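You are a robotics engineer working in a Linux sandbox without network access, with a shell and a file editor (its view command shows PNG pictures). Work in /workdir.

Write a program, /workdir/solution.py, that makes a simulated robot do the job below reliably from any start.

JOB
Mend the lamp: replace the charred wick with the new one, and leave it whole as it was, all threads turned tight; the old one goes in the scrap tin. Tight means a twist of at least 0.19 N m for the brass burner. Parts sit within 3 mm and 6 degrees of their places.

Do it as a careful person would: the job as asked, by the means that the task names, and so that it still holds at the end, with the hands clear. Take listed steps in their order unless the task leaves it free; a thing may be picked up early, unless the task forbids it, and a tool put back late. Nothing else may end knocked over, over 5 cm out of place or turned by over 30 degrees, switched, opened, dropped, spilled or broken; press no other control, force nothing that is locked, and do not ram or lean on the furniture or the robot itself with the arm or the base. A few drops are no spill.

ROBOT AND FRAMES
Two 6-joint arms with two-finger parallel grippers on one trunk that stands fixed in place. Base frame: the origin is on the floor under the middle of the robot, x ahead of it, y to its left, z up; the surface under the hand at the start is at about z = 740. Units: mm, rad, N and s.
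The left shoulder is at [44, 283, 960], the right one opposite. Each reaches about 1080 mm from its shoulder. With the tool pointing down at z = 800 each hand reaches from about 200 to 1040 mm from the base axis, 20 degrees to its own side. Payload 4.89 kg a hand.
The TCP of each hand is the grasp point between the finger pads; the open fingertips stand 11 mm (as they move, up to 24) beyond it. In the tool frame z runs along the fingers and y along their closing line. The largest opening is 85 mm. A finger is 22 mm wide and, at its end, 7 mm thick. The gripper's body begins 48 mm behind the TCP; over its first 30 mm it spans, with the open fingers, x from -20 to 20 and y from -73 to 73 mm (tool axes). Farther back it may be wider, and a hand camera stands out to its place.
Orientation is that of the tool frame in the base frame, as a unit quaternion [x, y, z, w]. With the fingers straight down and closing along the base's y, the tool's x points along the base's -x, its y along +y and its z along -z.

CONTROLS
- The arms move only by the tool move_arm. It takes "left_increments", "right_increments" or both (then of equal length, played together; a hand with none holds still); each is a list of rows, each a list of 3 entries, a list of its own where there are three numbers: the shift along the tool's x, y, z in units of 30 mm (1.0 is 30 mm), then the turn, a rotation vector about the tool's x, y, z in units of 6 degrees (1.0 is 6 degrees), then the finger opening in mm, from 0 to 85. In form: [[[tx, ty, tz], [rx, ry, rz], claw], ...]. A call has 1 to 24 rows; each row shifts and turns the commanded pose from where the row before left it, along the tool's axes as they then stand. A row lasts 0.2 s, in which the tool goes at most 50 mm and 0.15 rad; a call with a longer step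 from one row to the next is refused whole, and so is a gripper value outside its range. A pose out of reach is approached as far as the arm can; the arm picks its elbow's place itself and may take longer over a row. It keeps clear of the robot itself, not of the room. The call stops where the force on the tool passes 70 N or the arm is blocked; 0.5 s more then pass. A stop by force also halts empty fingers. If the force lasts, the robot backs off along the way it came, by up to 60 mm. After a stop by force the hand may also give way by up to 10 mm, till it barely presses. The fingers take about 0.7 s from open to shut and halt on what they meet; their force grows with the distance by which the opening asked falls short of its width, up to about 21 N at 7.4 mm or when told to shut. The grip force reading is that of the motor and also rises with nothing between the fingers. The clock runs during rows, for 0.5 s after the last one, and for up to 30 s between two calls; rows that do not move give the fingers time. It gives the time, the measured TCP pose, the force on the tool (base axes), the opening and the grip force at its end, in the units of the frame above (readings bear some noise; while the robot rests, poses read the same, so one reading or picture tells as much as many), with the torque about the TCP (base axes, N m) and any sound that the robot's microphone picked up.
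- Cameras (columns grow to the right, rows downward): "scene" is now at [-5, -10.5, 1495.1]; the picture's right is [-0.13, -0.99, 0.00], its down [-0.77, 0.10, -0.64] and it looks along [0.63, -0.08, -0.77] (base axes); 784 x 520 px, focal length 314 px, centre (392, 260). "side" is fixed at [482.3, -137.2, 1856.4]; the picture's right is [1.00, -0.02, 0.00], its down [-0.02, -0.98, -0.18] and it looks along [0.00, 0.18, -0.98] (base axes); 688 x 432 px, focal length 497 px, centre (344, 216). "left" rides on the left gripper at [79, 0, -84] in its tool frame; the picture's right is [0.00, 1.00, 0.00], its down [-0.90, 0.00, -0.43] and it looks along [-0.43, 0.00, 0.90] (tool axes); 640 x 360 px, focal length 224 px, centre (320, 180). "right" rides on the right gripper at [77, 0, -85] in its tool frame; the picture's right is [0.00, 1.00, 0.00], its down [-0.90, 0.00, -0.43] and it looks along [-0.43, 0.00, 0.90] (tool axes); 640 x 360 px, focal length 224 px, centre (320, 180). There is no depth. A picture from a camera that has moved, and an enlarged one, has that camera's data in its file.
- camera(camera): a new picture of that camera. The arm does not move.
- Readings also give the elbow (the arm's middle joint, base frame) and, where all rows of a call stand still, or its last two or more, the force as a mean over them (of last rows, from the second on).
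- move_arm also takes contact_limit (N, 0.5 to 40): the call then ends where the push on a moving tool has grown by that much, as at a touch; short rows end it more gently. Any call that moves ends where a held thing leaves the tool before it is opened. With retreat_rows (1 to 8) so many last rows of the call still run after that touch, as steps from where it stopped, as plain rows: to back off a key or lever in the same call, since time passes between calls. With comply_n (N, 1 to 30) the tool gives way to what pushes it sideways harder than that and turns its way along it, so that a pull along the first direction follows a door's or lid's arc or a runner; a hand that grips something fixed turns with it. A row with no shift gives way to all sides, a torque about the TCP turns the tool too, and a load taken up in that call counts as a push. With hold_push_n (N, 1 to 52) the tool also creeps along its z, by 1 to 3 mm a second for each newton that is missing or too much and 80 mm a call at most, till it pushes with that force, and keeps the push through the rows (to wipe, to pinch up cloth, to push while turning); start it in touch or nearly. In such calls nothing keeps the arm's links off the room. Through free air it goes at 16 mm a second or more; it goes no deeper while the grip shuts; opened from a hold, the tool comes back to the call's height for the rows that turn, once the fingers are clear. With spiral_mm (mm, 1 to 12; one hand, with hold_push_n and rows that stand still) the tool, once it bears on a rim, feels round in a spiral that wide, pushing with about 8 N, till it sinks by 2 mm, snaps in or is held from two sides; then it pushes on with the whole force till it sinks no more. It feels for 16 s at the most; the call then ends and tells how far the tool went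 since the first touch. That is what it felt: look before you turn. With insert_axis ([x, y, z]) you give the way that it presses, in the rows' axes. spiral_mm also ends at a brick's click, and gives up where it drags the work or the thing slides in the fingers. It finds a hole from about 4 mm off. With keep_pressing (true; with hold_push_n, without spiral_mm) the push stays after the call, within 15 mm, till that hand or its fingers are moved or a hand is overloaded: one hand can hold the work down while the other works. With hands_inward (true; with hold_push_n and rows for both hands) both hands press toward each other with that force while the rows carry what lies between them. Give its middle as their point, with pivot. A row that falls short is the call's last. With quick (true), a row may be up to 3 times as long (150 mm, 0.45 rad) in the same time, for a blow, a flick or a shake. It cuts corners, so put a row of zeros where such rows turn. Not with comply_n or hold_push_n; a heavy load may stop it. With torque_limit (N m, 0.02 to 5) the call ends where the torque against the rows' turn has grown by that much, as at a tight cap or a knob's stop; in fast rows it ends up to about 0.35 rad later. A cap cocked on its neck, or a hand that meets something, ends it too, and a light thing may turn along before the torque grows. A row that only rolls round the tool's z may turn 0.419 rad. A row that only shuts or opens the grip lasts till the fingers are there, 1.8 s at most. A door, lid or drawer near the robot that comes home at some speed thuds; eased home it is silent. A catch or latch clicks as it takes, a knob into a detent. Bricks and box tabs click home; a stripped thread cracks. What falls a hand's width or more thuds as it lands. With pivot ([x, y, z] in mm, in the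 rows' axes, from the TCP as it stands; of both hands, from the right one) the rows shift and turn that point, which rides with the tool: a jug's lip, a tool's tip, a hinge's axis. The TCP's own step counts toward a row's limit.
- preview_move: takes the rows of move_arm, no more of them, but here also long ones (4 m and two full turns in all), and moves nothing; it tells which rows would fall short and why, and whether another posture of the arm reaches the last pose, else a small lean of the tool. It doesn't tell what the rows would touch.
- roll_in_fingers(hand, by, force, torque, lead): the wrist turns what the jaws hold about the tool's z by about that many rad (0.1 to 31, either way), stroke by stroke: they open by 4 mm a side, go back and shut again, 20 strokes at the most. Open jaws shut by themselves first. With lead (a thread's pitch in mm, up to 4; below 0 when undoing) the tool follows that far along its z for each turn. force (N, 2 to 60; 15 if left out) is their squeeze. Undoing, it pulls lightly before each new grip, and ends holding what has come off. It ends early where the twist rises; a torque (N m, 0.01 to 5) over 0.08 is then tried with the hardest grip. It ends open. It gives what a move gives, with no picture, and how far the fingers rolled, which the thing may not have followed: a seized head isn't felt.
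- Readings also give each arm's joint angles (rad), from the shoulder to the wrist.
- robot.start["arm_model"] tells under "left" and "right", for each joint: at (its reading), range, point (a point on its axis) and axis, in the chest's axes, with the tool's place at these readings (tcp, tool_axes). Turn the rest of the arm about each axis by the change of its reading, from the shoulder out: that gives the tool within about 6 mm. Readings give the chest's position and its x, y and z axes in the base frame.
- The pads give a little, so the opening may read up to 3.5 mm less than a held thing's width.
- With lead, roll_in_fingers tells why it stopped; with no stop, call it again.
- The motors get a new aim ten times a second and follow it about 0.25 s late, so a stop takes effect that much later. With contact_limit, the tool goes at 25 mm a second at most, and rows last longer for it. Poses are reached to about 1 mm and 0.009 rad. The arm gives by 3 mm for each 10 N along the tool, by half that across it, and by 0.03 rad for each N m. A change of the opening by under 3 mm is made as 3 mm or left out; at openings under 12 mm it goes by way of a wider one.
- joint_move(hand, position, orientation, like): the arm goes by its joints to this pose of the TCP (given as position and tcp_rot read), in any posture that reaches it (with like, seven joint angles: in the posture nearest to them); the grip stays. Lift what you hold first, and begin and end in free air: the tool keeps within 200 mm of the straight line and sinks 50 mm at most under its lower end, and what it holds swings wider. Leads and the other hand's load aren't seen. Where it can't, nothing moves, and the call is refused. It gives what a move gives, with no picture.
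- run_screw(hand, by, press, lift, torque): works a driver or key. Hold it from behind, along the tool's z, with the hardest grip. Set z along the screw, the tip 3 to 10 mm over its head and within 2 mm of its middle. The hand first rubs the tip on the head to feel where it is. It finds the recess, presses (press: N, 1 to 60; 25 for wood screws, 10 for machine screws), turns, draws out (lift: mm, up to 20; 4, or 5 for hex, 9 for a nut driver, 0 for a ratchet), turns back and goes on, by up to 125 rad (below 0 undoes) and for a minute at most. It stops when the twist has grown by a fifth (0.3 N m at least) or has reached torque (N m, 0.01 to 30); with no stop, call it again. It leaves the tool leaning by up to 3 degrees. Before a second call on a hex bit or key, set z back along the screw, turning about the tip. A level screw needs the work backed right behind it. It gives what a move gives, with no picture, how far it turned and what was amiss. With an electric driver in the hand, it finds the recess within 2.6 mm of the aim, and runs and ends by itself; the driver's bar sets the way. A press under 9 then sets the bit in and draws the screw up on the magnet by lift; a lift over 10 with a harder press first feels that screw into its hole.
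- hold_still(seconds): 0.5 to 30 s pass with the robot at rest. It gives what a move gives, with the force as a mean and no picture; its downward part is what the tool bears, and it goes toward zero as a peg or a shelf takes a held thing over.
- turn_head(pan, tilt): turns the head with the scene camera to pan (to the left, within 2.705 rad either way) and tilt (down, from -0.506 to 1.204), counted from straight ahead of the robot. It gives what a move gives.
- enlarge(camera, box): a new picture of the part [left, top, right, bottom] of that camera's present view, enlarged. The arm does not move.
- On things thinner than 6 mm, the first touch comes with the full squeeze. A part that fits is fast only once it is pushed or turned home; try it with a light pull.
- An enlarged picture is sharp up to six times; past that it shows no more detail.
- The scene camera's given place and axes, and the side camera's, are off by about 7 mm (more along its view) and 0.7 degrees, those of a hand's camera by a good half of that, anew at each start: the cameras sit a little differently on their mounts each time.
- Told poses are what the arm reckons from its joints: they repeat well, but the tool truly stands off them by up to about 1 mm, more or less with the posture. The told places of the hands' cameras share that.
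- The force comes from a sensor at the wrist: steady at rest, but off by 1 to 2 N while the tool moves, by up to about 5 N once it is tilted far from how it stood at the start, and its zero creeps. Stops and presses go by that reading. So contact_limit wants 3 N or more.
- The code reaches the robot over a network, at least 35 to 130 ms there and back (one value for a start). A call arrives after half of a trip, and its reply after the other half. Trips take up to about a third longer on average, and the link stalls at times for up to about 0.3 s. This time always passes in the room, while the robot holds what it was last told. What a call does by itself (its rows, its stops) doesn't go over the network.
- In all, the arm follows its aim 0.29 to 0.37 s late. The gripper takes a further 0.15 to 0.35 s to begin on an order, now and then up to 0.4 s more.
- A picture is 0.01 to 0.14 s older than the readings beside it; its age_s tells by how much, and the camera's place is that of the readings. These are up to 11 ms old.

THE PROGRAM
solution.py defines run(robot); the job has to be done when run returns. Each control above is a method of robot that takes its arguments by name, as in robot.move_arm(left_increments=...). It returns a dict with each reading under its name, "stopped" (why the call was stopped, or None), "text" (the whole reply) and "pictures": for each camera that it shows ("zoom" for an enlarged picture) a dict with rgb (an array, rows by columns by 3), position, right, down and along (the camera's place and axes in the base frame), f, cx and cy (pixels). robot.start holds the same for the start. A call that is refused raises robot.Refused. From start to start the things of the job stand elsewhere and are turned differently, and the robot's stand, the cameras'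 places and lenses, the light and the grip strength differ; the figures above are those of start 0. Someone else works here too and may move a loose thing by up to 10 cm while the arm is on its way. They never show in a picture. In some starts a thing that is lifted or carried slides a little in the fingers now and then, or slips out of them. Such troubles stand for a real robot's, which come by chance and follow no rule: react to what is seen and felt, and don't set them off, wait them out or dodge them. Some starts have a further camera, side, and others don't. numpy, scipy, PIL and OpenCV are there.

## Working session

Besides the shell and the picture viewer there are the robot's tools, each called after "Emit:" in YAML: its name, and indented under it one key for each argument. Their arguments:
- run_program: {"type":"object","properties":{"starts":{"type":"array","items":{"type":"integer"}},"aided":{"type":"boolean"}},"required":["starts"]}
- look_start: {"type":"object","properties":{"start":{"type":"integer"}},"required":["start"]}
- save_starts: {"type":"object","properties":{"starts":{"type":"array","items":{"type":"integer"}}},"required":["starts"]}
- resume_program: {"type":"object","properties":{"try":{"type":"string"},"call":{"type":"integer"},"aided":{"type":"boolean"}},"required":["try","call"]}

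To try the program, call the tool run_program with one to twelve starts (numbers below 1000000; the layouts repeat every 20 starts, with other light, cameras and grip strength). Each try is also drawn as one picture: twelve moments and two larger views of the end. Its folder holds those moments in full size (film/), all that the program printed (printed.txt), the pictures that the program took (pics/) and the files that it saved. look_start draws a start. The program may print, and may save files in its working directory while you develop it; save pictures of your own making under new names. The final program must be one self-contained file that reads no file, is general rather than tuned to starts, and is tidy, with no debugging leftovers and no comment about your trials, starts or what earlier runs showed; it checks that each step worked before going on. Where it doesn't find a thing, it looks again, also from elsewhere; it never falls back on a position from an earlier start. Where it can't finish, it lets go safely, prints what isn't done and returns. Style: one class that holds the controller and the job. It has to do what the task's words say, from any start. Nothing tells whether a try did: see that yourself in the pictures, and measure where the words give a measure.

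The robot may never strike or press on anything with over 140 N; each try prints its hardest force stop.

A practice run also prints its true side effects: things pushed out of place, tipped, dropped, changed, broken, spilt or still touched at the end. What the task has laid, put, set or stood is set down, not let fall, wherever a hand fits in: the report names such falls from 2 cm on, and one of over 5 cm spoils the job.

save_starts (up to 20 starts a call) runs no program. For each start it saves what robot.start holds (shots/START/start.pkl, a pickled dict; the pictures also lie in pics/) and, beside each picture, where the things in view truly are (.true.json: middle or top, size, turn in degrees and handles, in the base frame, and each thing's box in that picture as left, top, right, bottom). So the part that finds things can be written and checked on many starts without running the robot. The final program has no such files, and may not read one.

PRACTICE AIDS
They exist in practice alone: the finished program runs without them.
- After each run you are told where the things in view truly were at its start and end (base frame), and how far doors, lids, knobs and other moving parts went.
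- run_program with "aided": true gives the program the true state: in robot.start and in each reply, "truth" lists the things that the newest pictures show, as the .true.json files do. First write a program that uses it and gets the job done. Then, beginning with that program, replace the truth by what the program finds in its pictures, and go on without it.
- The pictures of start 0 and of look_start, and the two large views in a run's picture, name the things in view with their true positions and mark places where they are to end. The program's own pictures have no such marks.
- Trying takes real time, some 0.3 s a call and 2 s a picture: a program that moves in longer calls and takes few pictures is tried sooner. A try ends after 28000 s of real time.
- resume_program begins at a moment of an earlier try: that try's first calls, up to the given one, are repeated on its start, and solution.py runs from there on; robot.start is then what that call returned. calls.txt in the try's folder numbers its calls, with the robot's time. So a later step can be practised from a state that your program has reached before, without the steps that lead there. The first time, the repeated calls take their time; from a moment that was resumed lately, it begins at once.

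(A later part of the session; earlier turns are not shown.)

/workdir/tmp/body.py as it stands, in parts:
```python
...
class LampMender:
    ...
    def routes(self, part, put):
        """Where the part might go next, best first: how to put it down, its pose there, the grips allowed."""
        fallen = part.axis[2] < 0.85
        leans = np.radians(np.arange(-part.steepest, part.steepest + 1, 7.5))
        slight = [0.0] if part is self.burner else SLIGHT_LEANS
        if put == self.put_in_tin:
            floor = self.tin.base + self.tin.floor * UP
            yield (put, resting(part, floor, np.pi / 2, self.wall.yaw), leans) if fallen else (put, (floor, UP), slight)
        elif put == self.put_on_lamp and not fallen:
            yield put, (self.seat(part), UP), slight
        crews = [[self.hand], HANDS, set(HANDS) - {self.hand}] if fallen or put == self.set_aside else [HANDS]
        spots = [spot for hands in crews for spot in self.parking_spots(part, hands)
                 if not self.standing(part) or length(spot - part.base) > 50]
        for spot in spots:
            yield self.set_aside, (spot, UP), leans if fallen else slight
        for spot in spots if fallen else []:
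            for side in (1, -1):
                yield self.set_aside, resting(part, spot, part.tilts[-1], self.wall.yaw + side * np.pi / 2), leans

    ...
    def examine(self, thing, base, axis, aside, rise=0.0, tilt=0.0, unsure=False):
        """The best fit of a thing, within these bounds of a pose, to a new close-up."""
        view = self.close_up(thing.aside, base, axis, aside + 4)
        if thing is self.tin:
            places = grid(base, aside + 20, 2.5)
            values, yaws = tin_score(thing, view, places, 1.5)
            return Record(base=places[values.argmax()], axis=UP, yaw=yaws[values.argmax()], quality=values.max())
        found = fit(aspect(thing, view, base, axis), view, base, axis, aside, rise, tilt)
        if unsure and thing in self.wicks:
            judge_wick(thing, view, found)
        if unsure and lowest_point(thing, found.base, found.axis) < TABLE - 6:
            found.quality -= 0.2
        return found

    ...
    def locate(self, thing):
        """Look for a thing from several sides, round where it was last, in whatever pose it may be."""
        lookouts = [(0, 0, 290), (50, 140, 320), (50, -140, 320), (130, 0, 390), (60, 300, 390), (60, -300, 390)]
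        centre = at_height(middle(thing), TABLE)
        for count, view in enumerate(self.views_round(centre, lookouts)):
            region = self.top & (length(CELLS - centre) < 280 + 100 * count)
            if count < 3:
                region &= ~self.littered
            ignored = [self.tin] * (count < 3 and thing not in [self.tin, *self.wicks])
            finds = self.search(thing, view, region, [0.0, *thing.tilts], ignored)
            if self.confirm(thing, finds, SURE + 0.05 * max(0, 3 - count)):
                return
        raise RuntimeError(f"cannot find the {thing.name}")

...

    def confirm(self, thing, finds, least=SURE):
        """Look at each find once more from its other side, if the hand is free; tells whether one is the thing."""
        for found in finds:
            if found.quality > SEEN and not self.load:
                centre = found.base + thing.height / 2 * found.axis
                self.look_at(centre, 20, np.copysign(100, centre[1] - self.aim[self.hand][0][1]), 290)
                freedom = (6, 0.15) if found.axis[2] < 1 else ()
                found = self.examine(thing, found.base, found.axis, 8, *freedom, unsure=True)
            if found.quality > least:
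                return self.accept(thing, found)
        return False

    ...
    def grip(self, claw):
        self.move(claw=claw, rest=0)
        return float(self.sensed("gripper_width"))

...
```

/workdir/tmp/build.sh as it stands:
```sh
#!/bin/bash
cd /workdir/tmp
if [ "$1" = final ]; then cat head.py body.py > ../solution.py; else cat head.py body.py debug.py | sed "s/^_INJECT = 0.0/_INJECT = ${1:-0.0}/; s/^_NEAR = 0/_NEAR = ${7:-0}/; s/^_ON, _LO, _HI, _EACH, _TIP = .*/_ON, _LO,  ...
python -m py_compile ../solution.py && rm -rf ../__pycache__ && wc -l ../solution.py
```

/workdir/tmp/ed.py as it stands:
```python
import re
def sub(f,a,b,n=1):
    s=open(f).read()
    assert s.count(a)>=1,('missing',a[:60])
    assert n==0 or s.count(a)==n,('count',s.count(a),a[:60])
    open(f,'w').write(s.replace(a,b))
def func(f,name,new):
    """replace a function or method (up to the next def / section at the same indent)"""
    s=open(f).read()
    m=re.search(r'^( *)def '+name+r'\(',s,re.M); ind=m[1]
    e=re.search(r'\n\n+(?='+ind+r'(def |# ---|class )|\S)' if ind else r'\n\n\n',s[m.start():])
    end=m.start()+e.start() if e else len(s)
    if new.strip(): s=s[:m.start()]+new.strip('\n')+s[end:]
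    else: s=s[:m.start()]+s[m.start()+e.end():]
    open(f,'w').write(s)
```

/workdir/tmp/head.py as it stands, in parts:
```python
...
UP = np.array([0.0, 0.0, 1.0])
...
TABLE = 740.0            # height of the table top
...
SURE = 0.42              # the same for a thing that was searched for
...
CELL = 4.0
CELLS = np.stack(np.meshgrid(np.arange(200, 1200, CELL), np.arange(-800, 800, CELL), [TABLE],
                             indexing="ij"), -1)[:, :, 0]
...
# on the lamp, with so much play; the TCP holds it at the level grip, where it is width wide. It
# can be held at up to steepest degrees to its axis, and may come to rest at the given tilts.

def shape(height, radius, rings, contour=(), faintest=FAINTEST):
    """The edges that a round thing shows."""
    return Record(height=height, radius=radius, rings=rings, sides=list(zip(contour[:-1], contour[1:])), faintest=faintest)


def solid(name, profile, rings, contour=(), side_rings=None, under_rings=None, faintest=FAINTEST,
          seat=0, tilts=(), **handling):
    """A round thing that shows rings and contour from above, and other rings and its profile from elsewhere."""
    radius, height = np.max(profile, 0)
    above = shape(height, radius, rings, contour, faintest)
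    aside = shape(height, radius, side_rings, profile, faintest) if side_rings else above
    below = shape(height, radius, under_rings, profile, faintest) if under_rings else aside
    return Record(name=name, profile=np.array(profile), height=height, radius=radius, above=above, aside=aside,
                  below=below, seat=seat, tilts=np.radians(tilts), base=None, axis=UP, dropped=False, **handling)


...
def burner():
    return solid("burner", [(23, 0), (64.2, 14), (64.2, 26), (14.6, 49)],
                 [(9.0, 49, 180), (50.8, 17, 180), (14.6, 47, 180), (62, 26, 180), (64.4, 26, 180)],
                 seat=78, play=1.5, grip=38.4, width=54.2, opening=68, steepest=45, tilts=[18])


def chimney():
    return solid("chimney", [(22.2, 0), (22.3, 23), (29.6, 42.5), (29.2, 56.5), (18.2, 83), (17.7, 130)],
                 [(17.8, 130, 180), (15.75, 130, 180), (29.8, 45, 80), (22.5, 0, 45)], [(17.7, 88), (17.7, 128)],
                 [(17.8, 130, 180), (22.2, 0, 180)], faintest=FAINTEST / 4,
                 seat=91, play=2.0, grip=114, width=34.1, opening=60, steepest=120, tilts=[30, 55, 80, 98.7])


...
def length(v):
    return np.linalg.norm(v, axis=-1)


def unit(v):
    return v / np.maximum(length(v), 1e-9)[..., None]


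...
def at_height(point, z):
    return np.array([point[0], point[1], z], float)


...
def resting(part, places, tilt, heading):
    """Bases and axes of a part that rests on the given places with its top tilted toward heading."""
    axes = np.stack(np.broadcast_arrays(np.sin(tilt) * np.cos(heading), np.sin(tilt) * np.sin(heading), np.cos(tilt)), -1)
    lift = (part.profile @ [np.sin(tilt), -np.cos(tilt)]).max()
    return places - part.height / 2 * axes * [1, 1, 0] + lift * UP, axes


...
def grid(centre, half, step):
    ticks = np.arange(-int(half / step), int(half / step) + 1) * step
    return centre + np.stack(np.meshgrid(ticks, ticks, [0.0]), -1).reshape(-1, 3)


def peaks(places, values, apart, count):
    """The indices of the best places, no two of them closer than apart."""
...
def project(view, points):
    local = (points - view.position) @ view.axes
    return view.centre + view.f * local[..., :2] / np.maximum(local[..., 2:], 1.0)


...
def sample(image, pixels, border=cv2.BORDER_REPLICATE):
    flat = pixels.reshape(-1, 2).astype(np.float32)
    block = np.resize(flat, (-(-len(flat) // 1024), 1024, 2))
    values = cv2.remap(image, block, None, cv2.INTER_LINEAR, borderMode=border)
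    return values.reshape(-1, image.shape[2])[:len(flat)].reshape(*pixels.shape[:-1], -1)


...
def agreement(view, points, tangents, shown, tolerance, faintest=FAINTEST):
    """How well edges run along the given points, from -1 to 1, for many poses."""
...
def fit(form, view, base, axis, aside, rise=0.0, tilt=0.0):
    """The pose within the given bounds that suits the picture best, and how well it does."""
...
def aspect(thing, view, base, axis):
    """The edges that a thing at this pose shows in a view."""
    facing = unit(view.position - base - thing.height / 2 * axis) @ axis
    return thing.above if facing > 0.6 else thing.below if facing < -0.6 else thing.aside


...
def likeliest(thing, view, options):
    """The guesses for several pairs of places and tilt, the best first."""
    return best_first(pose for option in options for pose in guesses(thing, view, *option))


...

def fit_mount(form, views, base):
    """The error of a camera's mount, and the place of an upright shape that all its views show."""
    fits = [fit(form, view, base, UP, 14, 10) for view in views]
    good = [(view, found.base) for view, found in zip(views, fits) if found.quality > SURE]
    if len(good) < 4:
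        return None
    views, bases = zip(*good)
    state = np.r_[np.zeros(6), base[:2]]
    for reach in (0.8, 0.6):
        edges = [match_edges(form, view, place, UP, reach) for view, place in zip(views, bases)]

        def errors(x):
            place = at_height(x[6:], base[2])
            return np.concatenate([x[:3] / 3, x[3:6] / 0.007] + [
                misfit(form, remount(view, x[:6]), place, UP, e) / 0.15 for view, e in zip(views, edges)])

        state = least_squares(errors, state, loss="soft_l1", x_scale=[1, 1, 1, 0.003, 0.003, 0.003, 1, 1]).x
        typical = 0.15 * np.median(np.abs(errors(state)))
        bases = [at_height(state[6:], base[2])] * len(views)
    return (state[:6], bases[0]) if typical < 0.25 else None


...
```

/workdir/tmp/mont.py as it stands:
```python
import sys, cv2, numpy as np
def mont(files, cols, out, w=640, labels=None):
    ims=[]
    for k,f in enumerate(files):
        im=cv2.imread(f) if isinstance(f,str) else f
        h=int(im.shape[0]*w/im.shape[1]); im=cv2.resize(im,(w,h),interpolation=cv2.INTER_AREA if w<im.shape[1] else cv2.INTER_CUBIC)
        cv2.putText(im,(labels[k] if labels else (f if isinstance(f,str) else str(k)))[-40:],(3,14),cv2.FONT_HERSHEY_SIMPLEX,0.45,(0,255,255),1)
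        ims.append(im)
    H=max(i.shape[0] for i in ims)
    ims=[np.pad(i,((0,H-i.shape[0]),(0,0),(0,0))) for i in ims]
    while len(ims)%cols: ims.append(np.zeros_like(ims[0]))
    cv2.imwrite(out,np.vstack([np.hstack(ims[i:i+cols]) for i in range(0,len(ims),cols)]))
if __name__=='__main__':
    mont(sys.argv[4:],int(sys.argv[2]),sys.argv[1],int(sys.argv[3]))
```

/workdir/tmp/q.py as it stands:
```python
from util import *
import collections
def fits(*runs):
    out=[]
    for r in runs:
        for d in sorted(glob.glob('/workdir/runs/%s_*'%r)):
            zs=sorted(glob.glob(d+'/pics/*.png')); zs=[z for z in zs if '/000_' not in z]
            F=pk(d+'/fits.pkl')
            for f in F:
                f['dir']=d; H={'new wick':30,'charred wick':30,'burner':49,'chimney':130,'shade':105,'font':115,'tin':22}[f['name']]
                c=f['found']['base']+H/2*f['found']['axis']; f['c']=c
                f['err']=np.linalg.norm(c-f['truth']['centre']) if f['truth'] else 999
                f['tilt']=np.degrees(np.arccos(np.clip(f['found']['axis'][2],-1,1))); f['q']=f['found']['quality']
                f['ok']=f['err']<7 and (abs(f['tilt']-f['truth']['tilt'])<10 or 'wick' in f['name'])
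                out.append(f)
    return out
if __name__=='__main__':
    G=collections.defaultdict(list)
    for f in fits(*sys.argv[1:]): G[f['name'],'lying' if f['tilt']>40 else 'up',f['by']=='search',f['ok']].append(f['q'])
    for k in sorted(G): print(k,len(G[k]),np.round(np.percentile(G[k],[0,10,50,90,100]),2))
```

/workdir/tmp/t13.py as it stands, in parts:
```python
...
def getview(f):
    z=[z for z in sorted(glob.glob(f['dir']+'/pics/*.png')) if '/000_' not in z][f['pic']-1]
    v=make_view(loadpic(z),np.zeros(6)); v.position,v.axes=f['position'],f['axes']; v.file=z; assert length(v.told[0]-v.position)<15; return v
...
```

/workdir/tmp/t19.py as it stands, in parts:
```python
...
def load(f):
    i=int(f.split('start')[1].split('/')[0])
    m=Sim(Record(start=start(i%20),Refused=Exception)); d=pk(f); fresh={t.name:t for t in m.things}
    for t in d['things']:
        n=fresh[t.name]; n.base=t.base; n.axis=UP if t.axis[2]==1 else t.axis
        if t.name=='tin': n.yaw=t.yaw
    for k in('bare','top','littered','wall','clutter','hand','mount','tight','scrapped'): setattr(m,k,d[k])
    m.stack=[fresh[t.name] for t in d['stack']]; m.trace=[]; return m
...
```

View /workdir/tmp/m.png

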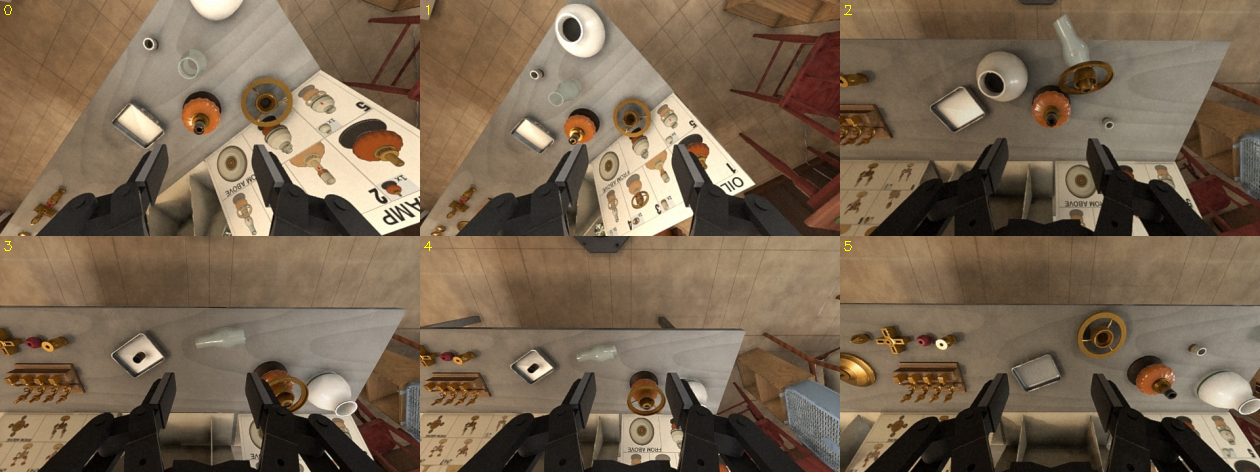

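```bash
cd /workdir/tmp; grep -E "fit chimney (search|confirm)" ../runs/026_start49/log.txt | head -42 | sed -E 's/.* (search|confirm) (p[0-9]+) (\[.*\]) q ([-0-9.]+) c (\[[^]]*\]).*tilt ([0-9]+).*/\1 \2 q\4 \5 t\6/; s/\.[0-9]([],])/\1/g; s/, /,/g; s/search //' | awk '{printf "%s; ", $0} END {print "\n"}' | cut -c1-1700; cat > t30.py <<'EOF'
from t19 import *
m=load(sorted(glob.glob('/workdir/runs/026_start49/state_*'))[-1])
im=np.dstack([m.top*80+m.bare*100,m.top*80+m.bare*100,m.littered*255]).astype(np.uint8)
ij=((np.array([629,77,740])-CELLS[0,0])/CELL).round().astype(int); cv2.circle(im,(int(ij[1]),int(ij[0])),3,(0,255,0),-1)
cv2.imwrite('m.png',cv2.resize(im[::-1,::-1],None,fx=2,fy=2,interpolation=0)[80:380])
print(m.littered[ij[0],ij[1]],m.top[ij[0],ij[1]])
EOF
python t30.py
```

```text
p75 q0.45 [628,77,766] t98; p76 q0.16 [806,47,808] t98; p77 q0.19 [566,479,805] t98; p78 q-0.09 [580,465,755] t98; p79 q0.1 [601,114,805] t98; confirm p80 q0.5 [628,77,764] t98; p82 q0.3 [755,-169,812] t98; p83 q0.3 [756,-167,813] t98; p84 q0.24 [631,74,760] t98; p85 q0.01 [628,92,772] t98; p86 q0.13 [548,165,805] t98; p88 q0.52 [628,77,765] t98; p89 q0.3 [556,474,807] t98; p90 q0.23 [788,-114,792] t98; p91 q0.27 [760,-273,808] t98; p92 q0.15 [735,-79,805] t98; confirm p93 q0.47 [629,76,763] t98; p95 q0.16 [728,-353,783] t98; p96 q0.33 [745,-382,821] t98; p97 q0.2 [542,-286,819] t98; p98 q0.25 [622,-312,804] t98; p99 q0.23 [609,-94,805] t98; p101 q0.34 [612,140,803] t98; p102 q0.26 [644,0,804] t98; p103 q0.26 [645,2,805] t98; p104 q0.27 [613,133,795] t98; p105 q0.13 [600,174,805] t98; confirm p106 q0.02 [616,140,813] t98; p108 q0.19 [635,-391,799] t98; p109 q0.33 [745,-439,799] t98; p110 q0.1 [759,-470,757] t98; p111 q0.22 [627,-482,818] t98; p112 q0.34 [644,-139,805] t98; confirm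 p113 q0.29 [645,-147,805] t98; p115 q0.46 [628,76,765] t98; p116 q0.18 [808,45,798] t98; p117 q0.19 [846,68,814] t98; p118 q0.3 [752,132,822] t98; p119 q0.15 [767,69,805] t98; confirm p120 q0.52 [628,77,764] t98; p122 q0.25 [633,71,756] t98; p123 q0.29 [756,-172,812] t98; 

False True
```

```bash
cd /workdir/tmp; cat > t31.py <<'EOF'
from t13 import *
G=collections.defaultdict(list); c=chimney()
for f in fits('019','020','022','025','026'):
    if f['by']=='confirm' and f['truth']: G['Q',f['name'],f['tilt']>40,bool(f['err']<9)].append((f['q'],))
    if f['name']!='chimney' or f['held'] or f['by'] not in('search','confirm') or not f['truth'] or f['q']<0.33: continue
    b,a=f['found']['base'],f['found']['axis']
    if f['c'][2]>830: continue
    v=getview(f); side=unit(np.cross(v.position-f['c'],a))
    lv=np.linspace(15,115,11); rr=np.interp(lv,c.profile[:,1],c.profile[:,0])
    def col(k,add=0): return np.median(sample(v.image,project(v,np.array([b+lv[:,None]*a+s*(k*rr+add)[:,None]*side for s in(1,-1)]))),(0,1))
    i,o=col(0.6),col(1,8)
    G['T',f['tilt']>40,bool(f['err']<9)].append((f['q'],np.log(i[1]/i[0])-np.log(o[1]/o[0]),np.log(i.mean()/o.mean())))
for k in sorted(G): print(*k,len(G[k]),*[np.round(np.percentile(x,[0,10,50,90,100]),3 if k[0]=='T' else 2) for x in np.array(G[k]).T])
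EOF
python t31.py
```

```text
Q burner False False 56 [0.1  0.28 0.36 0.49 0.53]
Q burner False True 37 [0.16 0.28 0.4  0.83 0.85]
Q burner True False 3 [0.05 0.06 0.09 0.13 0.14]
Q charred wick False True 21 [0.29 0.32 0.37 0.59 0.62]
Q charred wick True False 2 [0.07 0.07 0.08 0.09 0.1 ]
Q charred wick True True 8 [0.54 0.54 0.55 0.59 0.63]
Q chimney False False 29 [0.02 0.05 0.15 0.26 0.34]
Q chimney False True 13 [0.47 0.51 0.61 0.73 0.81]
Q chimney True False 36 [-0.    0.08  0.2   0.55  0.57]
Q chimney True True 29 [0.23 0.36 0.52 0.8  0.8 ]
Q new wick False False 1 [0.31 0.31 0.31 0.31 0.31]
Q new wick False True 50 [0.62 0.76 0.8  0.83 0.85]
Q new wick True False 2 [0.53 0.54 0.58 0.62 0.63]
Q new wick True True 1 [0.75 0.75 0.75 0.75 0.75]
Q shade False True 16 [0.73 0.75 0.8  0.84 0.86]
Q tin False False 1 [0.57 0.57 0.57 0.57 0.57]
Q tin False True 33 [0.67 0.74 0.77 0.82 0.85]
T False False 21 [0.33  0.335 0.357 0.45  0.729] [-0.266 -0.028 -0.001  0.02   0.052] [-0.706 -0.232  0.042  0.644  0.754]
T False True 21 [0.33  0.347 0.491 0.736 0.81 ] [0.012 0.019 0.026 0.053 0.066] [-0.064 -0.02   0.004  0.072  0.162]
T True False 58 [0.332 0.341 0.443 0.549 0.624] [-0.088 -0.033 -0.006  0.026  0.071] [-0.333 -0.08   0.16   0.341  0.776]
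T True True 61 [0.342 0.37  0.521 0.794 0.804] [0.025 0.033 0.04  0.045 0.062] [0.049 0.07  0.122 0.266 0.329]
```

```bash
cd /workdir/tmp; grep -E "fit burner (sight|confirm)" ../runs/026_start52/log.txt ../runs/026_start47/log.txt | grep -E "ttilt 1[58]" | awk '{print substr($1,19,2),$6,$7}' | tr '\n' ';' | cut -c1-600; python - <<'EOF'
from t13 import *
F=[f for f in fits('026') if f['name']=='burner' and f['by'] in('sight','confirm') and f['truth'] and f['truth']['tilt']>150 and f['err']<25]
a=[f for f in F if '52' in f['dir'][-2:]]; b=[f for f in F if '47' in f['dir'][-2:]]
from mont import mont
ims=[cv2.imread(getview(f).file) for f in [a[0],[f for f in a if f['by']=='sight'][0],[f for f in a if f['by']=='sight'][1],[f for f in b if f['by']=='sight'][0]]]
mont(ims,2,'m.png',600)
EOF
```

```text
2/ confirm p34;2/ confirm p35;2/ confirm p43;2/ confirm p44;2/ confirm p52;2/ confirm p53;2/ confirm p61;2/ confirm p76;2/ confirm p84;2/ confirm p85;2/ confirm p93;2/ confirm p94;2/ confirm p102;2/ confirm p103;2/ confirm p111;2/ confirm p112;2/ sight p114;2/ confirm p120;2/ confirm p121;2/ confirm p127;2/ confirm p133;2/ confirm p139;2/ sight p141;2/ sight p142;2/ confirm p148;2/ confirm p154;2/ confirm p160;2/ confirm p161;2/ confirm p167;2/ confirm p173;2/ confirm p174;2/ sight p176;2/ sight p177;2/ confirm p183;2/ confirm p184;2/ confirm p190;2/ confirm p191;2/ confirm p197;2/ confirm p19
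```

View /workdir/tmp/m.png

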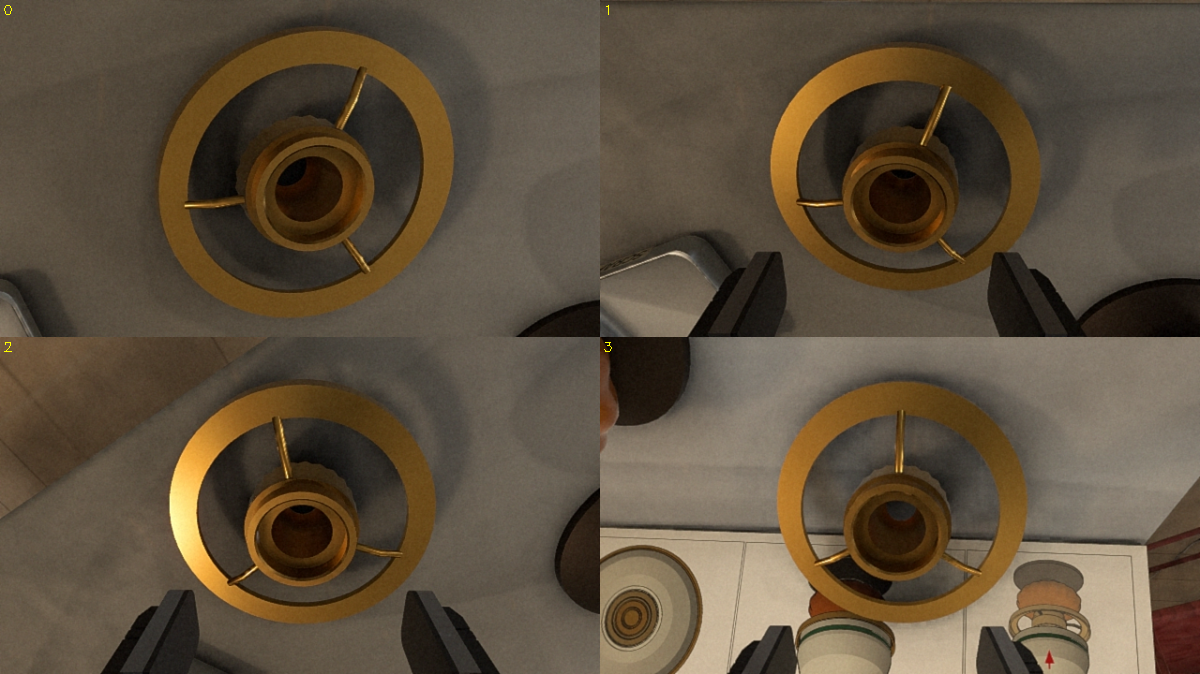

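```bash
cd /workdir/tmp; cat > t32.py <<'EOF'
from t13 import *
F=[f for f in fits('026') if f['name']=='burner' and f['by'] in('sight','confirm') and f['truth'] and f['truth']['tilt']==180 and f['err']<25][::3][:12]
V=[getview(f) for f in F]; ax=-UP
form=shape(49,64,[(64.2,14,180),(50.5,14,180)])
B=[fit(form,v,np.r_[f['truth']['centre'][:2],789],ax,5).base for f,v in zip(F,V)]
print(len(V),np.round([b-np.r_[f['truth']['centre'][:2],789] for b,f in zip(B,F)][:3],1))
R=np.arange(10,68,.25); L=np.arange(-3,40,.5); S=np.zeros((len(R),len(L))); a=np.linspace(0,2*np.pi,48,endpoint=False)
out=np.c_[np.cos(a),np.sin(a),0*a]; tan=np.c_[-np.sin(a),np.cos(a),0*a]
for v,b in zip(V,B):
    P=b+R[:,None,None,None]*out+L[None,:,None,None]*ax
    P=P.reshape(-1,48,3); S+=agreement(v,P,np.broadcast_to(tan,P.shape),np.ones(P.shape[:2],bool),.3).reshape(S.shape)/len(V)
pl=np.stack(np.meshgrid(R,L*.3,indexing='ij'),-1).reshape(-1,2)
for k in peaks(pl,S.ravel(),2.0,10): print(pl[k]/[1,.3],round(S.ravel()[k],2))
EOF
python t32.py
```

```text
12 [[-1.2 -2.1  0. ]
 [-0.6 -1.9  0. ]
 [-1.1 -2.   0. ]]
[50.25 13.5 ] 0.82
[63. 13.] 0.77
[14.25  6.5 ] 0.77
[20.75 -3.  ] 0.73
[24.5 -2.5] 0.71
[27.  5.] 0.6
[23.   2.5] 0.55
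[15.75 11.  ] 0.53
[64.5 17.5] 0.51
[26. 11.] 0.49
```

```bash
cd /workdir/tmp; cat > e37.py <<'EOF'
from ed import *
B='body.py'; H='head.py'
sub(H,"""(62, 26, 180), (64.4, 26, 180)],
""","""(62, 26, 180), (64.4, 26, 180)],
                 under_rings=[(63.5, 14, 180), (50.4, 14, 180), (14.2, 7, 180), (21, 0, 180), (24.9, 0, 180)],
""")
sub(H,"steepest=45, tilts=[18])","steepest=45, tilts=[18, 35, 55, 157, 180])")
sub(H,"below = shape(height, radius, under_rings, profile, faintest)","below = shape(height, radius, under_rings, contour, faintest)")
sub(H,"def fit_mount(","""def judge_glass(part, view, found):
    \"\"\"Trust the fit of a glass part the more, the greener it is than the table beside it.\"\"\"
    side = unit(np.cross(view.position - found.base, found.axis))
    levels = np.linspace(0.1, 0.9, 11)[:, None] * part.height
    radii = np.interp(levels, part.profile[:, 1], part.profile[:, 0])
    inside, beside = (np.median(sample(view.image, project(view, found.base + levels * found.axis + np.array(
        [out * side, -out * side]))), (0, 1)) for out in (0.6 * radii, radii + 8))
    tint = np.log(inside[1] / inside[0] * beside[0] / beside[1])
    found.quality += np.clip(8 * (tint - 0.018), -0.15, 0.12)


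def fit_mount(""")
sub(B,"""        if unsure and lowest_point""","""        if unsure and thing is self.chimney and found.base[2] < TABLE + 50:
            judge_glass(thing, view, found)
        if unsure and lowest_point""")
sub(B,", SURE + 0.05 * max(0, 3 - count))",")")
sub(B,"def confirm(self, thing, finds, least=SURE):","def confirm(self, thing, finds):")
sub(B,"if found.quality > least:","if found.quality > SURE:")
sub(B,"for spot in spots if fallen else []:","for spot in spots if fallen and part is not self.burner else []:")
sub(B,"resting(part, spot, part.tilts[-1], ","resting(part, spot, part.lying, ")
sub(H,"tilts=np.radians(tilts), base=None","tilts=np.radians(tilts), base=None")
EOF
python e37.py; grep -n "tilts=" head.py; cat > t33.py <<'EOF'
from t13 import *
b=burner(); G=collections.defaultdict(list)
for f in fits('026','025'):
    if f['name']!='burner' or f['by'] not in('sight','confirm') or not f['truth'] or f['err']>25 or f['held'] or f['c'][2]>800: continue
    t=f['truth']['tilt']; k=t>150
    if len(G[k])>12: continue
    v=getview(f); pl=grid(at_height(f['c'],740),24,4); out=[]
    for tilts in([0,18,35],[157,180]):
        p=likeliest(b,v,[(pl,np.radians(x)) for x in tilts])[0]; r=fit(aspect(b,v,p.base,p.axis),v,p.base,p.axis,10,10,.25)
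        out+=[r.quality,length(r.base+24.5*r.axis-f['truth']['centre'])]
    G[k].append(out)
for k in sorted(G): print(k,len(G[k]),*[np.round(np.percentile(x,[0,50,100]),2) for x in np.array(G[k]).T])
EOF
python t33.py
```

```text
57:          seat=0, tilts=(), **handling):
64:                  below=below, seat=seat, tilts=np.radians(tilts), base=None, axis=UP, dropped=False, **handling)
81:                 seat=87, play=1.0, grip=37, width=width, opening=48, steepest=135, tilts=[90, 180], charred=charred)
88:                 seat=78, play=1.5, grip=38.4, width=54.2, opening=68, steepest=45, tilts=[18, 35, 55, 157, 180])
95:                 seat=91, play=2.0, grip=114, width=34.1, opening=60, steepest=120, tilts=[30, 55, 80, 98.7])
102:                 seat=98, play=2.0, grip=103, width=53.6, opening=80, steepest=90, tilts=[25, 55, 102, 117])
False 13 [0.57 0.68 0.87] [0.33 0.56 1.33] [0.23 0.33 0.49] [ 4.45 10.28 13.95]
True 13 [0.32 0.35 0.54] [ 7.12 13.15 36.68] [0.58 0.69 0.77] [0.87 2.13 2.48]
```

```bash
cd /workdir/tmp; cat > e38.py <<'EOF'
from ed import *
B='body.py'; H='head.py'
sub(B,"part.lying, ","part.tilts[-1], ")
sub(H,"tilts=[90, 180]","tilts=[180, 90]")
sub(H,"and may come to rest at the given tilts.","and may come to rest at the given tilts;\n# the last of these is the one at which it is laid down for a new grip.")
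EOF
python e38.py; ./build.sh 0.0
```

```text
1475 ../solution.py
```

Emit:
run_program:
  starts: [112,113,114,115,116,117,118,119,120,121,122,123]
  aided: false

```text
start 112: the program ran to its end; ended at 412 s after 236 calls; force stops 0; side effects: none; picture: runs/027_start112/film.png
truly, at the start (base frame, mm): oil lamp font middle [752.0, 157.0, 797.0], turned -105.0 degrees; wick middle [670.0, 278.0, 755.0], turned 105.0 degrees; glass chimney middle [752.0, 157.0, 896.0], turned -105.0 degrees; milk glass shade middle [752.0, 157.0, 890.0], turned -105.0 degrees; brass burner middle [752.0, 157.0, 842.0], turned -105.0 degrees; scrap tin top [752.0, -188.0, 744.0], turned -66.0 degrees
truly, at the end (base frame, mm): oil lamp font middle [752.0, 156.0, 797.0], turned -106.0 degrees; wick middle [752.0, 157.0, 842.0], turned 105.0 degrees; glass chimney middle [752.0, 157.0, 896.0], turned -111.0 degrees; milk glass shade middle [752.0, 156.0, 891.0], turned -105.0 degrees; brass burner middle [752.0, 156.0, 843.0], turned -12.0 degrees; charred wick middle [752.0, -187.0, 759.0], turned -105.0 degrees; scrap tin top [752.0, -188.0, 744.0], turned -66.0 degrees; lamp leaflet middle [1024.0, 309.0, 873.0], turned -90.0 degrees
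Setback: the chimney slipped out of the fingers.
The lamp is mended.
real 664 s, cpu 26 s, robot 411 s, pics 72, calls 236

start 113: the program ran to its end; ended at 396 s after 236 calls; force stops 0; side effects: none; picture: runs/027_start113/film.png
truly, at the start (base frame, mm): oil lamp font middle [718.0, 61.0, 797.0], turned -77.0 degrees; wick middle [779.0, -126.0, 755.0], turned -150.0 degrees; glass chimney middle [718.0, 61.0, 896.0], turned -77.0 degrees; milk glass shade middle [718.0, 61.0, 890.0], turned -77.0 degrees; brass burner middle [718.0, 61.0, 842.0], turned -77.0 degrees; scrap tin top [816.0, -299.0, 744.0], turned -77.0 degrees; scrap tin middle [816.0, -299.0, 751.0], turned -77.0 degrees
truly, at the end (base frame, mm): oil lamp font middle [719.0, 61.0, 797.0], turned -76.0 degrees; wick middle [719.0, 61.0, 842.0], turned -159.0 degrees; glass chimney middle [718.0, 60.0, 896.0], turned -67.0 degrees; milk glass shade middle [719.0, 60.0, 891.0], turned -76.0 degrees; brass burner middle [719.0, 61.0, 843.0], turned 18.0 degrees; charred wick middle [818.0, -299.0, 759.0], turned -75.0 degrees; scrap tin top [816.0, -299.0, 744.0], turned -77.0 degrees; lamp leaflet middle [1024.0, 209.0, 873.0], turned -90.0 degrees
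Setback: the arm does not get where it should.
The lamp is mended.
real 644 s, cpu 36 s, robot 396 s, pics 73, calls 236

start 114: the program ran to its end; ended at 361 s after 216 calls; force stops 0; side effects: none; picture: runs/027_start114/film.png
truly, at the start (base frame, mm): oil lamp font middle [625.0, 197.0, 797.0], turned -90.0 degrees; wick middle [718.0, 273.0, 755.0], turned 143.0 degrees; glass chimney middle [625.0, 197.0, 896.0], turned -90.0 degrees; milk glass shade middle [625.0, 197.0, 890.0], turned -90.0 degrees; brass burner middle [625.0, 197.0, 842.0], turned -90.0 degrees; scrap tin top [728.0, -105.0, 744.0], turned -118.0 degrees
truly, at the end (base frame, mm): oil lamp font middle [624.0, 198.0, 797.0], turned -89.0 degrees; wick middle [624.0, 198.0, 842.0], turned 143.0 degrees; glass chimney middle [625.0, 197.0, 896.0], turned -90.0 degrees; milk glass shade middle [624.0, 197.0, 891.0], turned -90.0 degrees; brass burner middle [624.0, 198.0, 843.0], turned 4.0 degrees; charred wick middle [726.0, -104.0, 759.0], turned -89.0 degrees; scrap tin top [728.0, -105.0, 744.0], turned -118.0 degrees; brass stem middle [595.0, -430.0, 762.0], turned -90.0 degrees; ruby bead middle [595.0, -497.0, 754.0], turned -90.0 degrees; lamp leaflet middle [974.0, 309.0, 873.0], turned -90.0 degrees
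The lamp is mended.
real 618 s, cpu 25 s, robot 361 s, pics 66, calls 216

start 115: the program ran to its end; ended at 345 s after 216 calls; force stops 0; side effects: none; picture: runs/027_start115/film.png
truly, at the start (base frame, mm): oil lamp font middle [761.0, 141.0, 797.0], turned -74.0 degrees; wick middle [642.0, 265.0, 755.0], turned -102.0 degrees; glass chimney middle [761.0, 141.0, 896.0], turned -74.0 degrees; milk glass shade middle [761.0, 141.0, 890.0], turned -74.0 degrees; brass burner middle [761.0, 141.0, 842.0], turned -74.0 degrees; scrap tin top [679.0, -197.0, 744.0], turned -116.0 degrees; scrap tin middle [679.0, -197.0, 751.0], turned -116.0 degrees; brass stem middle [595.0, -380.0, 762.0], turned -90.0 degrees; scrolled arm middle [733.0, -407.0, 781.0], turned 0.0 degrees; ruby bead middle [595.0, -447.0, 754.0], turned -90.0 degrees
truly, at the end (base frame, mm): oil lamp font middle [761.0, 141.0, 797.0], turned -74.0 degrees; wick middle [762.0, 141.0, 842.0], turned -104.0 degrees; glass chimney middle [760.0, 141.0, 896.0], turned -73.0 degrees; milk glass shade middle [762.0, 140.0, 891.0], turned -74.0 degrees; brass burner middle [761.0, 141.0, 843.0], turned 20.0 degrees; charred wick middle [677.0, -196.0, 759.0], turned -73.0 degrees; scrap tin top [679.0, -197.0, 744.0], turned -116.0 degrees; lamp leaflet middle [974.0, 359.0, 873.0], turned -90.0 degrees; tree leaflet middle [976.0, -69.0, 873.0], turned 90.0 degrees; brass stem middle [595.0, -380.0, 762.0], turned -90.0 degrees; ruby bead middle [595.0, -447.0, 754.0], turned -90.0 degrees; brass hub middle [595.0, -535.0, 754.0], turned -90.0 degrees
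The lamp is mended.
real 597 s, cpu 24 s, robot 344 s, pics 64, calls 216

start 116: the program ran to its end; ended at 354 s after 217 calls; force stops 0; side effects: none; picture: runs/027_start116/film.png
truly, at the start (base frame, mm): oil lamp font middle [765.0, -78.0, 797.0], turned -39.0 degrees; wick middle [708.0, 194.0, 755.0], turned -130.0 degrees; glass chimney middle [765.0, -78.0, 896.0], turned -39.0 degrees; milk glass shade middle [765.0, -78.0, 890.0], turned -39.0 degrees; brass burner middle [765.0, -78.0, 842.0], turned -39.0 degrees; scrap tin top [711.0, -249.0, 744.0], turned -85.0 degrees; scrap tin middle [711.0, -249.0, 751.0], turned -85.0 degrees; brass stem middle [645.0, -530.0, 762.0], turned -90.0 degrees; scrolled arm middle [783.0, -557.0, 781.0], turned 0.0 degrees; ruby bead middle [645.0, -597.0, 754.0], turned -90.0 degrees
truly, at the end (base frame, mm): oil lamp font middle [768.0, -79.0, 797.0], turned -39.0 degrees; wick middle [768.0, -79.0, 842.0], turned -133.0 degrees; glass chimney middle [768.0, -78.0, 896.0], turned -39.0 degrees; milk glass shade middle [768.0, -80.0, 891.0], turned -40.0 degrees; brass burner middle [768.0, -79.0, 843.0], turned 46.0 degrees; charred wick middle [711.0, -248.0, 759.0], turned -35.0 degrees; scrap tin top [711.0, -249.0, 744.0], turned -85.0 degrees; scrap tin middle [711.0, -249.0, 751.0], turned -85.0 degrees; tree leaflet middle [1026.0, -219.0, 873.0], turned 90.0 degrees
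The lamp is mended.
real 648 s, cpu 26 s, robot 354 s, pics 64, calls 217

start 117: the program ran to its end; ended at 354 s after 222 calls; force stops 0; side effects: none; picture: runs/027_start117/film.png
truly, at the start (base frame, mm): oil lamp font middle [797.0, 239.0, 797.0], turned -79.0 degrees; wick middle [720.0, 344.0, 755.0], turned -41.0 degrees; glass chimney middle [797.0, 239.0, 896.0], turned -79.0 degrees; milk glass shade middle [797.0, 239.0, 890.0], turned -79.0 degrees; brass burner middle [797.0, 239.0, 842.0], turned -79.0 degrees; scrap tin top [807.0, -150.0, 744.0], turned -102.0 degrees; scrap tin middle [807.0, -150.0, 751.0], turned -102.0 degrees
truly, at the end (base frame, mm): oil lamp font middle [797.0, 240.0, 797.0], turned -79.0 degrees; wick middle [797.0, 240.0, 842.0], turned -41.0 degrees; glass chimney middle [798.0, 239.0, 896.0], turned -78.0 degrees; milk glass shade middle [798.0, 240.0, 891.0], turned -78.0 degrees; brass burner middle [797.0, 240.0, 843.0], turned 47.0 degrees; charred wick middle [807.0, -150.0, 759.0], turned -93.0 degrees; scrap tin top [807.0, -150.0, 744.0], turned -102.0 degrees; lamp leaflet middle [1016.0, 315.0, 873.0], turned -90.0 degrees
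The lamp is mended.
real 604 s, cpu 24 s, robot 354 s, pics 66, calls 222

start 118: the program ran to its end; ended at 363 s after 219 calls; force stops 0; side effects: none; picture: runs/027_start118/film.png
truly, at the start (base frame, mm): oil lamp font middle [575.0, 106.0, 797.0], turned -14.0 degrees; wick middle [390.0, 113.0, 755.0], turned 31.0 degrees; glass chimney middle [575.0, 106.0, 896.0], turned -14.0 degrees; milk glass shade middle [575.0, 106.0, 890.0], turned -14.0 degrees; brass burner middle [575.0, 106.0, 842.0], turned -14.0 degrees; scrap tin top [759.0, -154.0, 744.0], turned -6.0 degrees; lamp leaflet middle [718.0, 377.0, 873.0], turned -45.0 degrees; scrap tin middle [759.0, -154.0, 751.0], turned -6.0 degrees
truly, at the end (base frame, mm): oil lamp font middle [575.0, 106.0, 797.0], turned -14.0 degrees; wick middle [575.0, 105.0, 842.0], turned 30.0 degrees; glass chimney middle [575.0, 105.0, 896.0], turned -15.0 degrees; milk glass shade middle [576.0, 106.0, 891.0], turned -13.0 degrees; brass burner middle [575.0, 106.0, 843.0], turned 81.0 degrees; charred wick middle [757.0, -155.0, 759.0], turned -5.0 degrees; scrap tin top [759.0, -154.0, 744.0], turned -6.0 degrees; lamp leaflet middle [718.0, 377.0, 873.0], turned -45.0 degrees
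The lamp is mended.
real 615 s, cpu 26 s, robot 363 s, pics 65, calls 219

start 119: the program ran to its end; ended at 446 s after 270 calls; force stops 0; side effects: none; picture: runs/027_start119/film.png
truly, at the start (base frame, mm): oil lamp font middle [705.0, -60.0, 797.0], turned -107.0 degrees; wick middle [624.0, 234.0, 755.0], turned -95.0 degrees; glass chimney middle [705.0, -60.0, 896.0], turned -107.0 degrees; milk glass shade middle [705.0, -60.0, 890.0], turned -107.0 degrees; brass burner middle [705.0, -60.0, 842.0], turned -107.0 degrees; scrap tin top [657.0, -275.0, 744.0], turned -84.0 degrees; scrap tin middle [657.0, -275.0, 751.0], turned -84.0 degrees; brass stem middle [595.0, -480.0, 762.0], turned -90.0 degrees; scrolled arm middle [733.0, -507.0, 781.0], turned 0.0 degrees; ruby bead middle [595.0, -547.0, 754.0], turned -90.0 degrees; scrolled arm middle [733.0, -549.0, 781.0], turned 0.0 degrees; scrolled arm middle [733.0, -591.0, 781.0], turned 0.0 degrees; slotted rail middle [727.0, -570.0, 757.0], turned -90.0 degrees; brass hub middle [595.0, -635.0, 754.0], turned -90.0 degrees
truly, at the end (base frame, mm): oil lamp font middle [705.0, -60.0, 797.0], turned -107.0 degrees; wick middle [705.0, -60.0, 842.0], turned -124.0 degrees; glass chimney middle [705.0, -59.0, 896.0], turned -110.0 degrees; milk glass shade middle [705.0, -59.0, 891.0], turned -106.0 degrees; brass burner middle [705.0, -60.0, 843.0], turned -12.0 degrees; charred wick middle [657.0, -274.0, 759.0], turned -108.0 degrees; scrap tin top [657.0, -275.0, 744.0], turned -84.0 degrees; tree leaflet middle [976.0, -169.0, 873.0], turned 90.0 degrees; scrap tin middle [657.0, -275.0, 751.0], turned -84.0 degrees
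Setback: the shade slipped out of the fingers.
Setback: the hand met something on its way to the new wick.
Setback: the hand met something on its way to the new wick.
Setback: the shade is not where it was.
The lamp is mended.
real 712 s, cpu 44 s, robot 446 s, pics 87, calls 270

start 120: the program ran to its end; ended at 352 s after 215 calls; force stops 0; side effects: none; picture: runs/027_start120/film.png
truly, at the start (base frame, mm): oil lamp font middle [538.0, -63.0, 797.0], turned -9.0 degrees; wick middle [459.0, 134.0, 755.0], turned -170.0 degrees; glass chimney middle [538.0, -63.0, 896.0], turned -9.0 degrees; milk glass shade middle [538.0, -63.0, 890.0], turned -9.0 degrees; brass burner middle [538.0, -63.0, 842.0], turned -9.0 degrees; scrap tin top [676.0, -242.0, 744.0], turned -119.0 degrees; lamp leaflet middle [874.0, 209.0, 873.0], turned -90.0 degrees; scrap tin middle [676.0, -242.0, 751.0], turned -119.0 degrees; scrolled arm middle [633.0, -557.0, 781.0], turned 0.0 degrees; brass stem middle [495.0, -530.0, 762.0], turned -90.0 degrees; scrolled arm middle [633.0, -599.0, 781.0], turned 0.0 degrees; tree leaflet middle [876.0, -219.0, 873.0], turned 90.0 degrees
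truly, at the end (base frame, mm): oil lamp font middle [543.0, -64.0, 797.0], turned -18.0 degrees; wick middle [544.0, -65.0, 842.0], turned -179.0 degrees; glass chimney middle [543.0, -65.0, 896.0], turned -9.0 degrees; milk glass shade middle [543.0, -64.0, 891.0], turned -9.0 degrees; brass burner middle [543.0, -64.0, 843.0], turned 69.0 degrees; charred wick middle [677.0, -242.0, 759.0], turned -8.0 degrees; scrap tin top [676.0, -242.0, 744.0], turned -119.0 degrees; scrap tin middle [676.0, -242.0, 751.0], turned -119.0 degrees
The lamp is mended.
real 610 s, cpu 26 s, robot 352 s, pics 64, calls 215

start 121: the program ran to its end; ended at 358 s after 218 calls; force stops 0; side effects: none; picture: runs/027_start121/film.png
truly, at the start (base frame, mm): oil lamp font middle [754.0, 270.0, 797.0], turned -81.0 degrees; wick middle [866.0, 409.0, 755.0], turned 35.0 degrees; glass chimney middle [754.0, 270.0, 896.0], turned -81.0 degrees; milk glass shade middle [754.0, 270.0, 890.0], turned -81.0 degrees; brass burner middle [754.0, 270.0, 842.0], turned -81.0 degrees; scrap tin top [727.0, 39.0, 744.0], turned 169.0 degrees; scrap tin middle [727.0, 39.0, 751.0], turned 169.0 degrees; brass stem middle [645.0, -380.0, 762.0], turned -90.0 degrees
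truly, at the end (base frame, mm): oil lamp font middle [755.0, 269.0, 797.0], turned -83.0 degrees; wick middle [755.0, 269.0, 842.0], turned 31.0 degrees; glass chimney middle [755.0, 270.0, 896.0], turned -80.0 degrees; milk glass shade middle [755.0, 270.0, 891.0], turned -80.0 degrees; brass burner middle [755.0, 269.0, 843.0], turned 13.0 degrees; charred wick middle [725.0, 40.0, 759.0], turned -35.0 degrees; scrap tin top [727.0, 39.0, 744.0], turned 169.0 degrees; lamp leaflet middle [1024.0, 359.0, 873.0], turned -90.0 degrees; scrap tin middle [727.0, 39.0, 751.0], turned 169.0 degrees
The lamp is mended.
real 646 s, cpu 24 s, robot 358 s, pics 63, calls 218

start 122: the program ran to its end; ended at 414 s after 244 calls; force stops 0; side effects: none; picture: runs/027_start122/film.png
truly, at the start (base frame, mm): oil lamp font middle [685.0, 79.0, 797.0], turned -36.0 degrees; wick middle [484.0, 110.0, 755.0], turned 130.0 degrees; glass chimney middle [685.0, 79.0, 896.0], turned -36.0 degrees; milk glass shade middle [685.0, 79.0, 890.0], turned -36.0 degrees; brass burner middle [685.0, 79.0, 842.0], turned -36.0 degrees; scrap tin top [853.0, -109.0, 744.0], turned -22.0 degrees; lamp leaflet middle [718.0, 377.0, 873.0], turned -45.0 degrees
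truly, at the end (base frame, mm): oil lamp font middle [686.0, 81.0, 797.0], turned -37.0 degrees; wick middle [686.0, 81.0, 842.0], turned 120.0 degrees; glass chimney middle [686.0, 81.0, 896.0], turned -32.0 degrees; milk glass shade middle [686.0, 82.0, 891.0], turned -30.0 degrees; brass burner middle [686.0, 81.0, 843.0], turned 61.0 degrees; charred wick middle [852.0, -107.0, 759.0], turned -35.0 degrees; scrap tin top [853.0, -109.0, 744.0], turned -22.0 degrees; lamp leaflet middle [718.0, 377.0, 873.0], turned -45.0 degrees; scrap tin middle [853.0, -109.0, 751.0], turned -22.0 degrees; tree leaflet middle [1022.0, 76.0, 873.0], turned 135.0 degrees
Setback: the burner is not where it was.
The lamp is mended.
real 706 s, cpu 40 s, robot 414 s, pics 76, calls 244

start 123: the program ran to its end; ended at 341 s after 219 calls; force stops 0; side effects: none; picture: runs/027_start123/film.png
truly, at the start (base frame, mm): oil lamp font middle [659.0, 200.0, 797.0], turned -103.0 degrees; wick middle [619.0, 341.0, 755.0], turned -64.0 degrees; glass chimney middle [659.0, 200.0, 896.0], turned -103.0 degrees; milk glass shade middle [659.0, 200.0, 890.0], turned -103.0 degrees; brass burner middle [659.0, 200.0, 842.0], turned -103.0 degrees; scrap tin top [630.0, -193.0, 744.0], turned -77.0 degrees; scrap tin middle [630.0, -193.0, 751.0], turned -77.0 degrees
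truly, at the end (base frame, mm): oil lamp font middle [660.0, 200.0, 797.0], turned -102.0 degrees; wick middle [661.0, 200.0, 842.0], turned -67.0 degrees; glass chimney middle [660.0, 199.0, 896.0], turned -103.0 degrees; milk glass shade middle [661.0, 200.0, 891.0], turned -102.0 degrees; brass burner middle [660.0, 200.0, 843.0], turned -12.0 degrees; charred wick middle [631.0, -194.0, 759.0], turned -102.0 degrees; scrap tin top [630.0, -193.0, 744.0], turned -77.0 degrees; lamp leaflet middle [974.0, 309.0, 873.0], turned -90.0 degrees; brass stem middle [595.0, -430.0, 762.0], turned -90.0 degrees; ruby bead middle [595.0, -497.0, 754.0], turned -90.0 degrees
The lamp is mended.
real 605 s, cpu 24 s, robot 341 s, pics 65, calls 219
```

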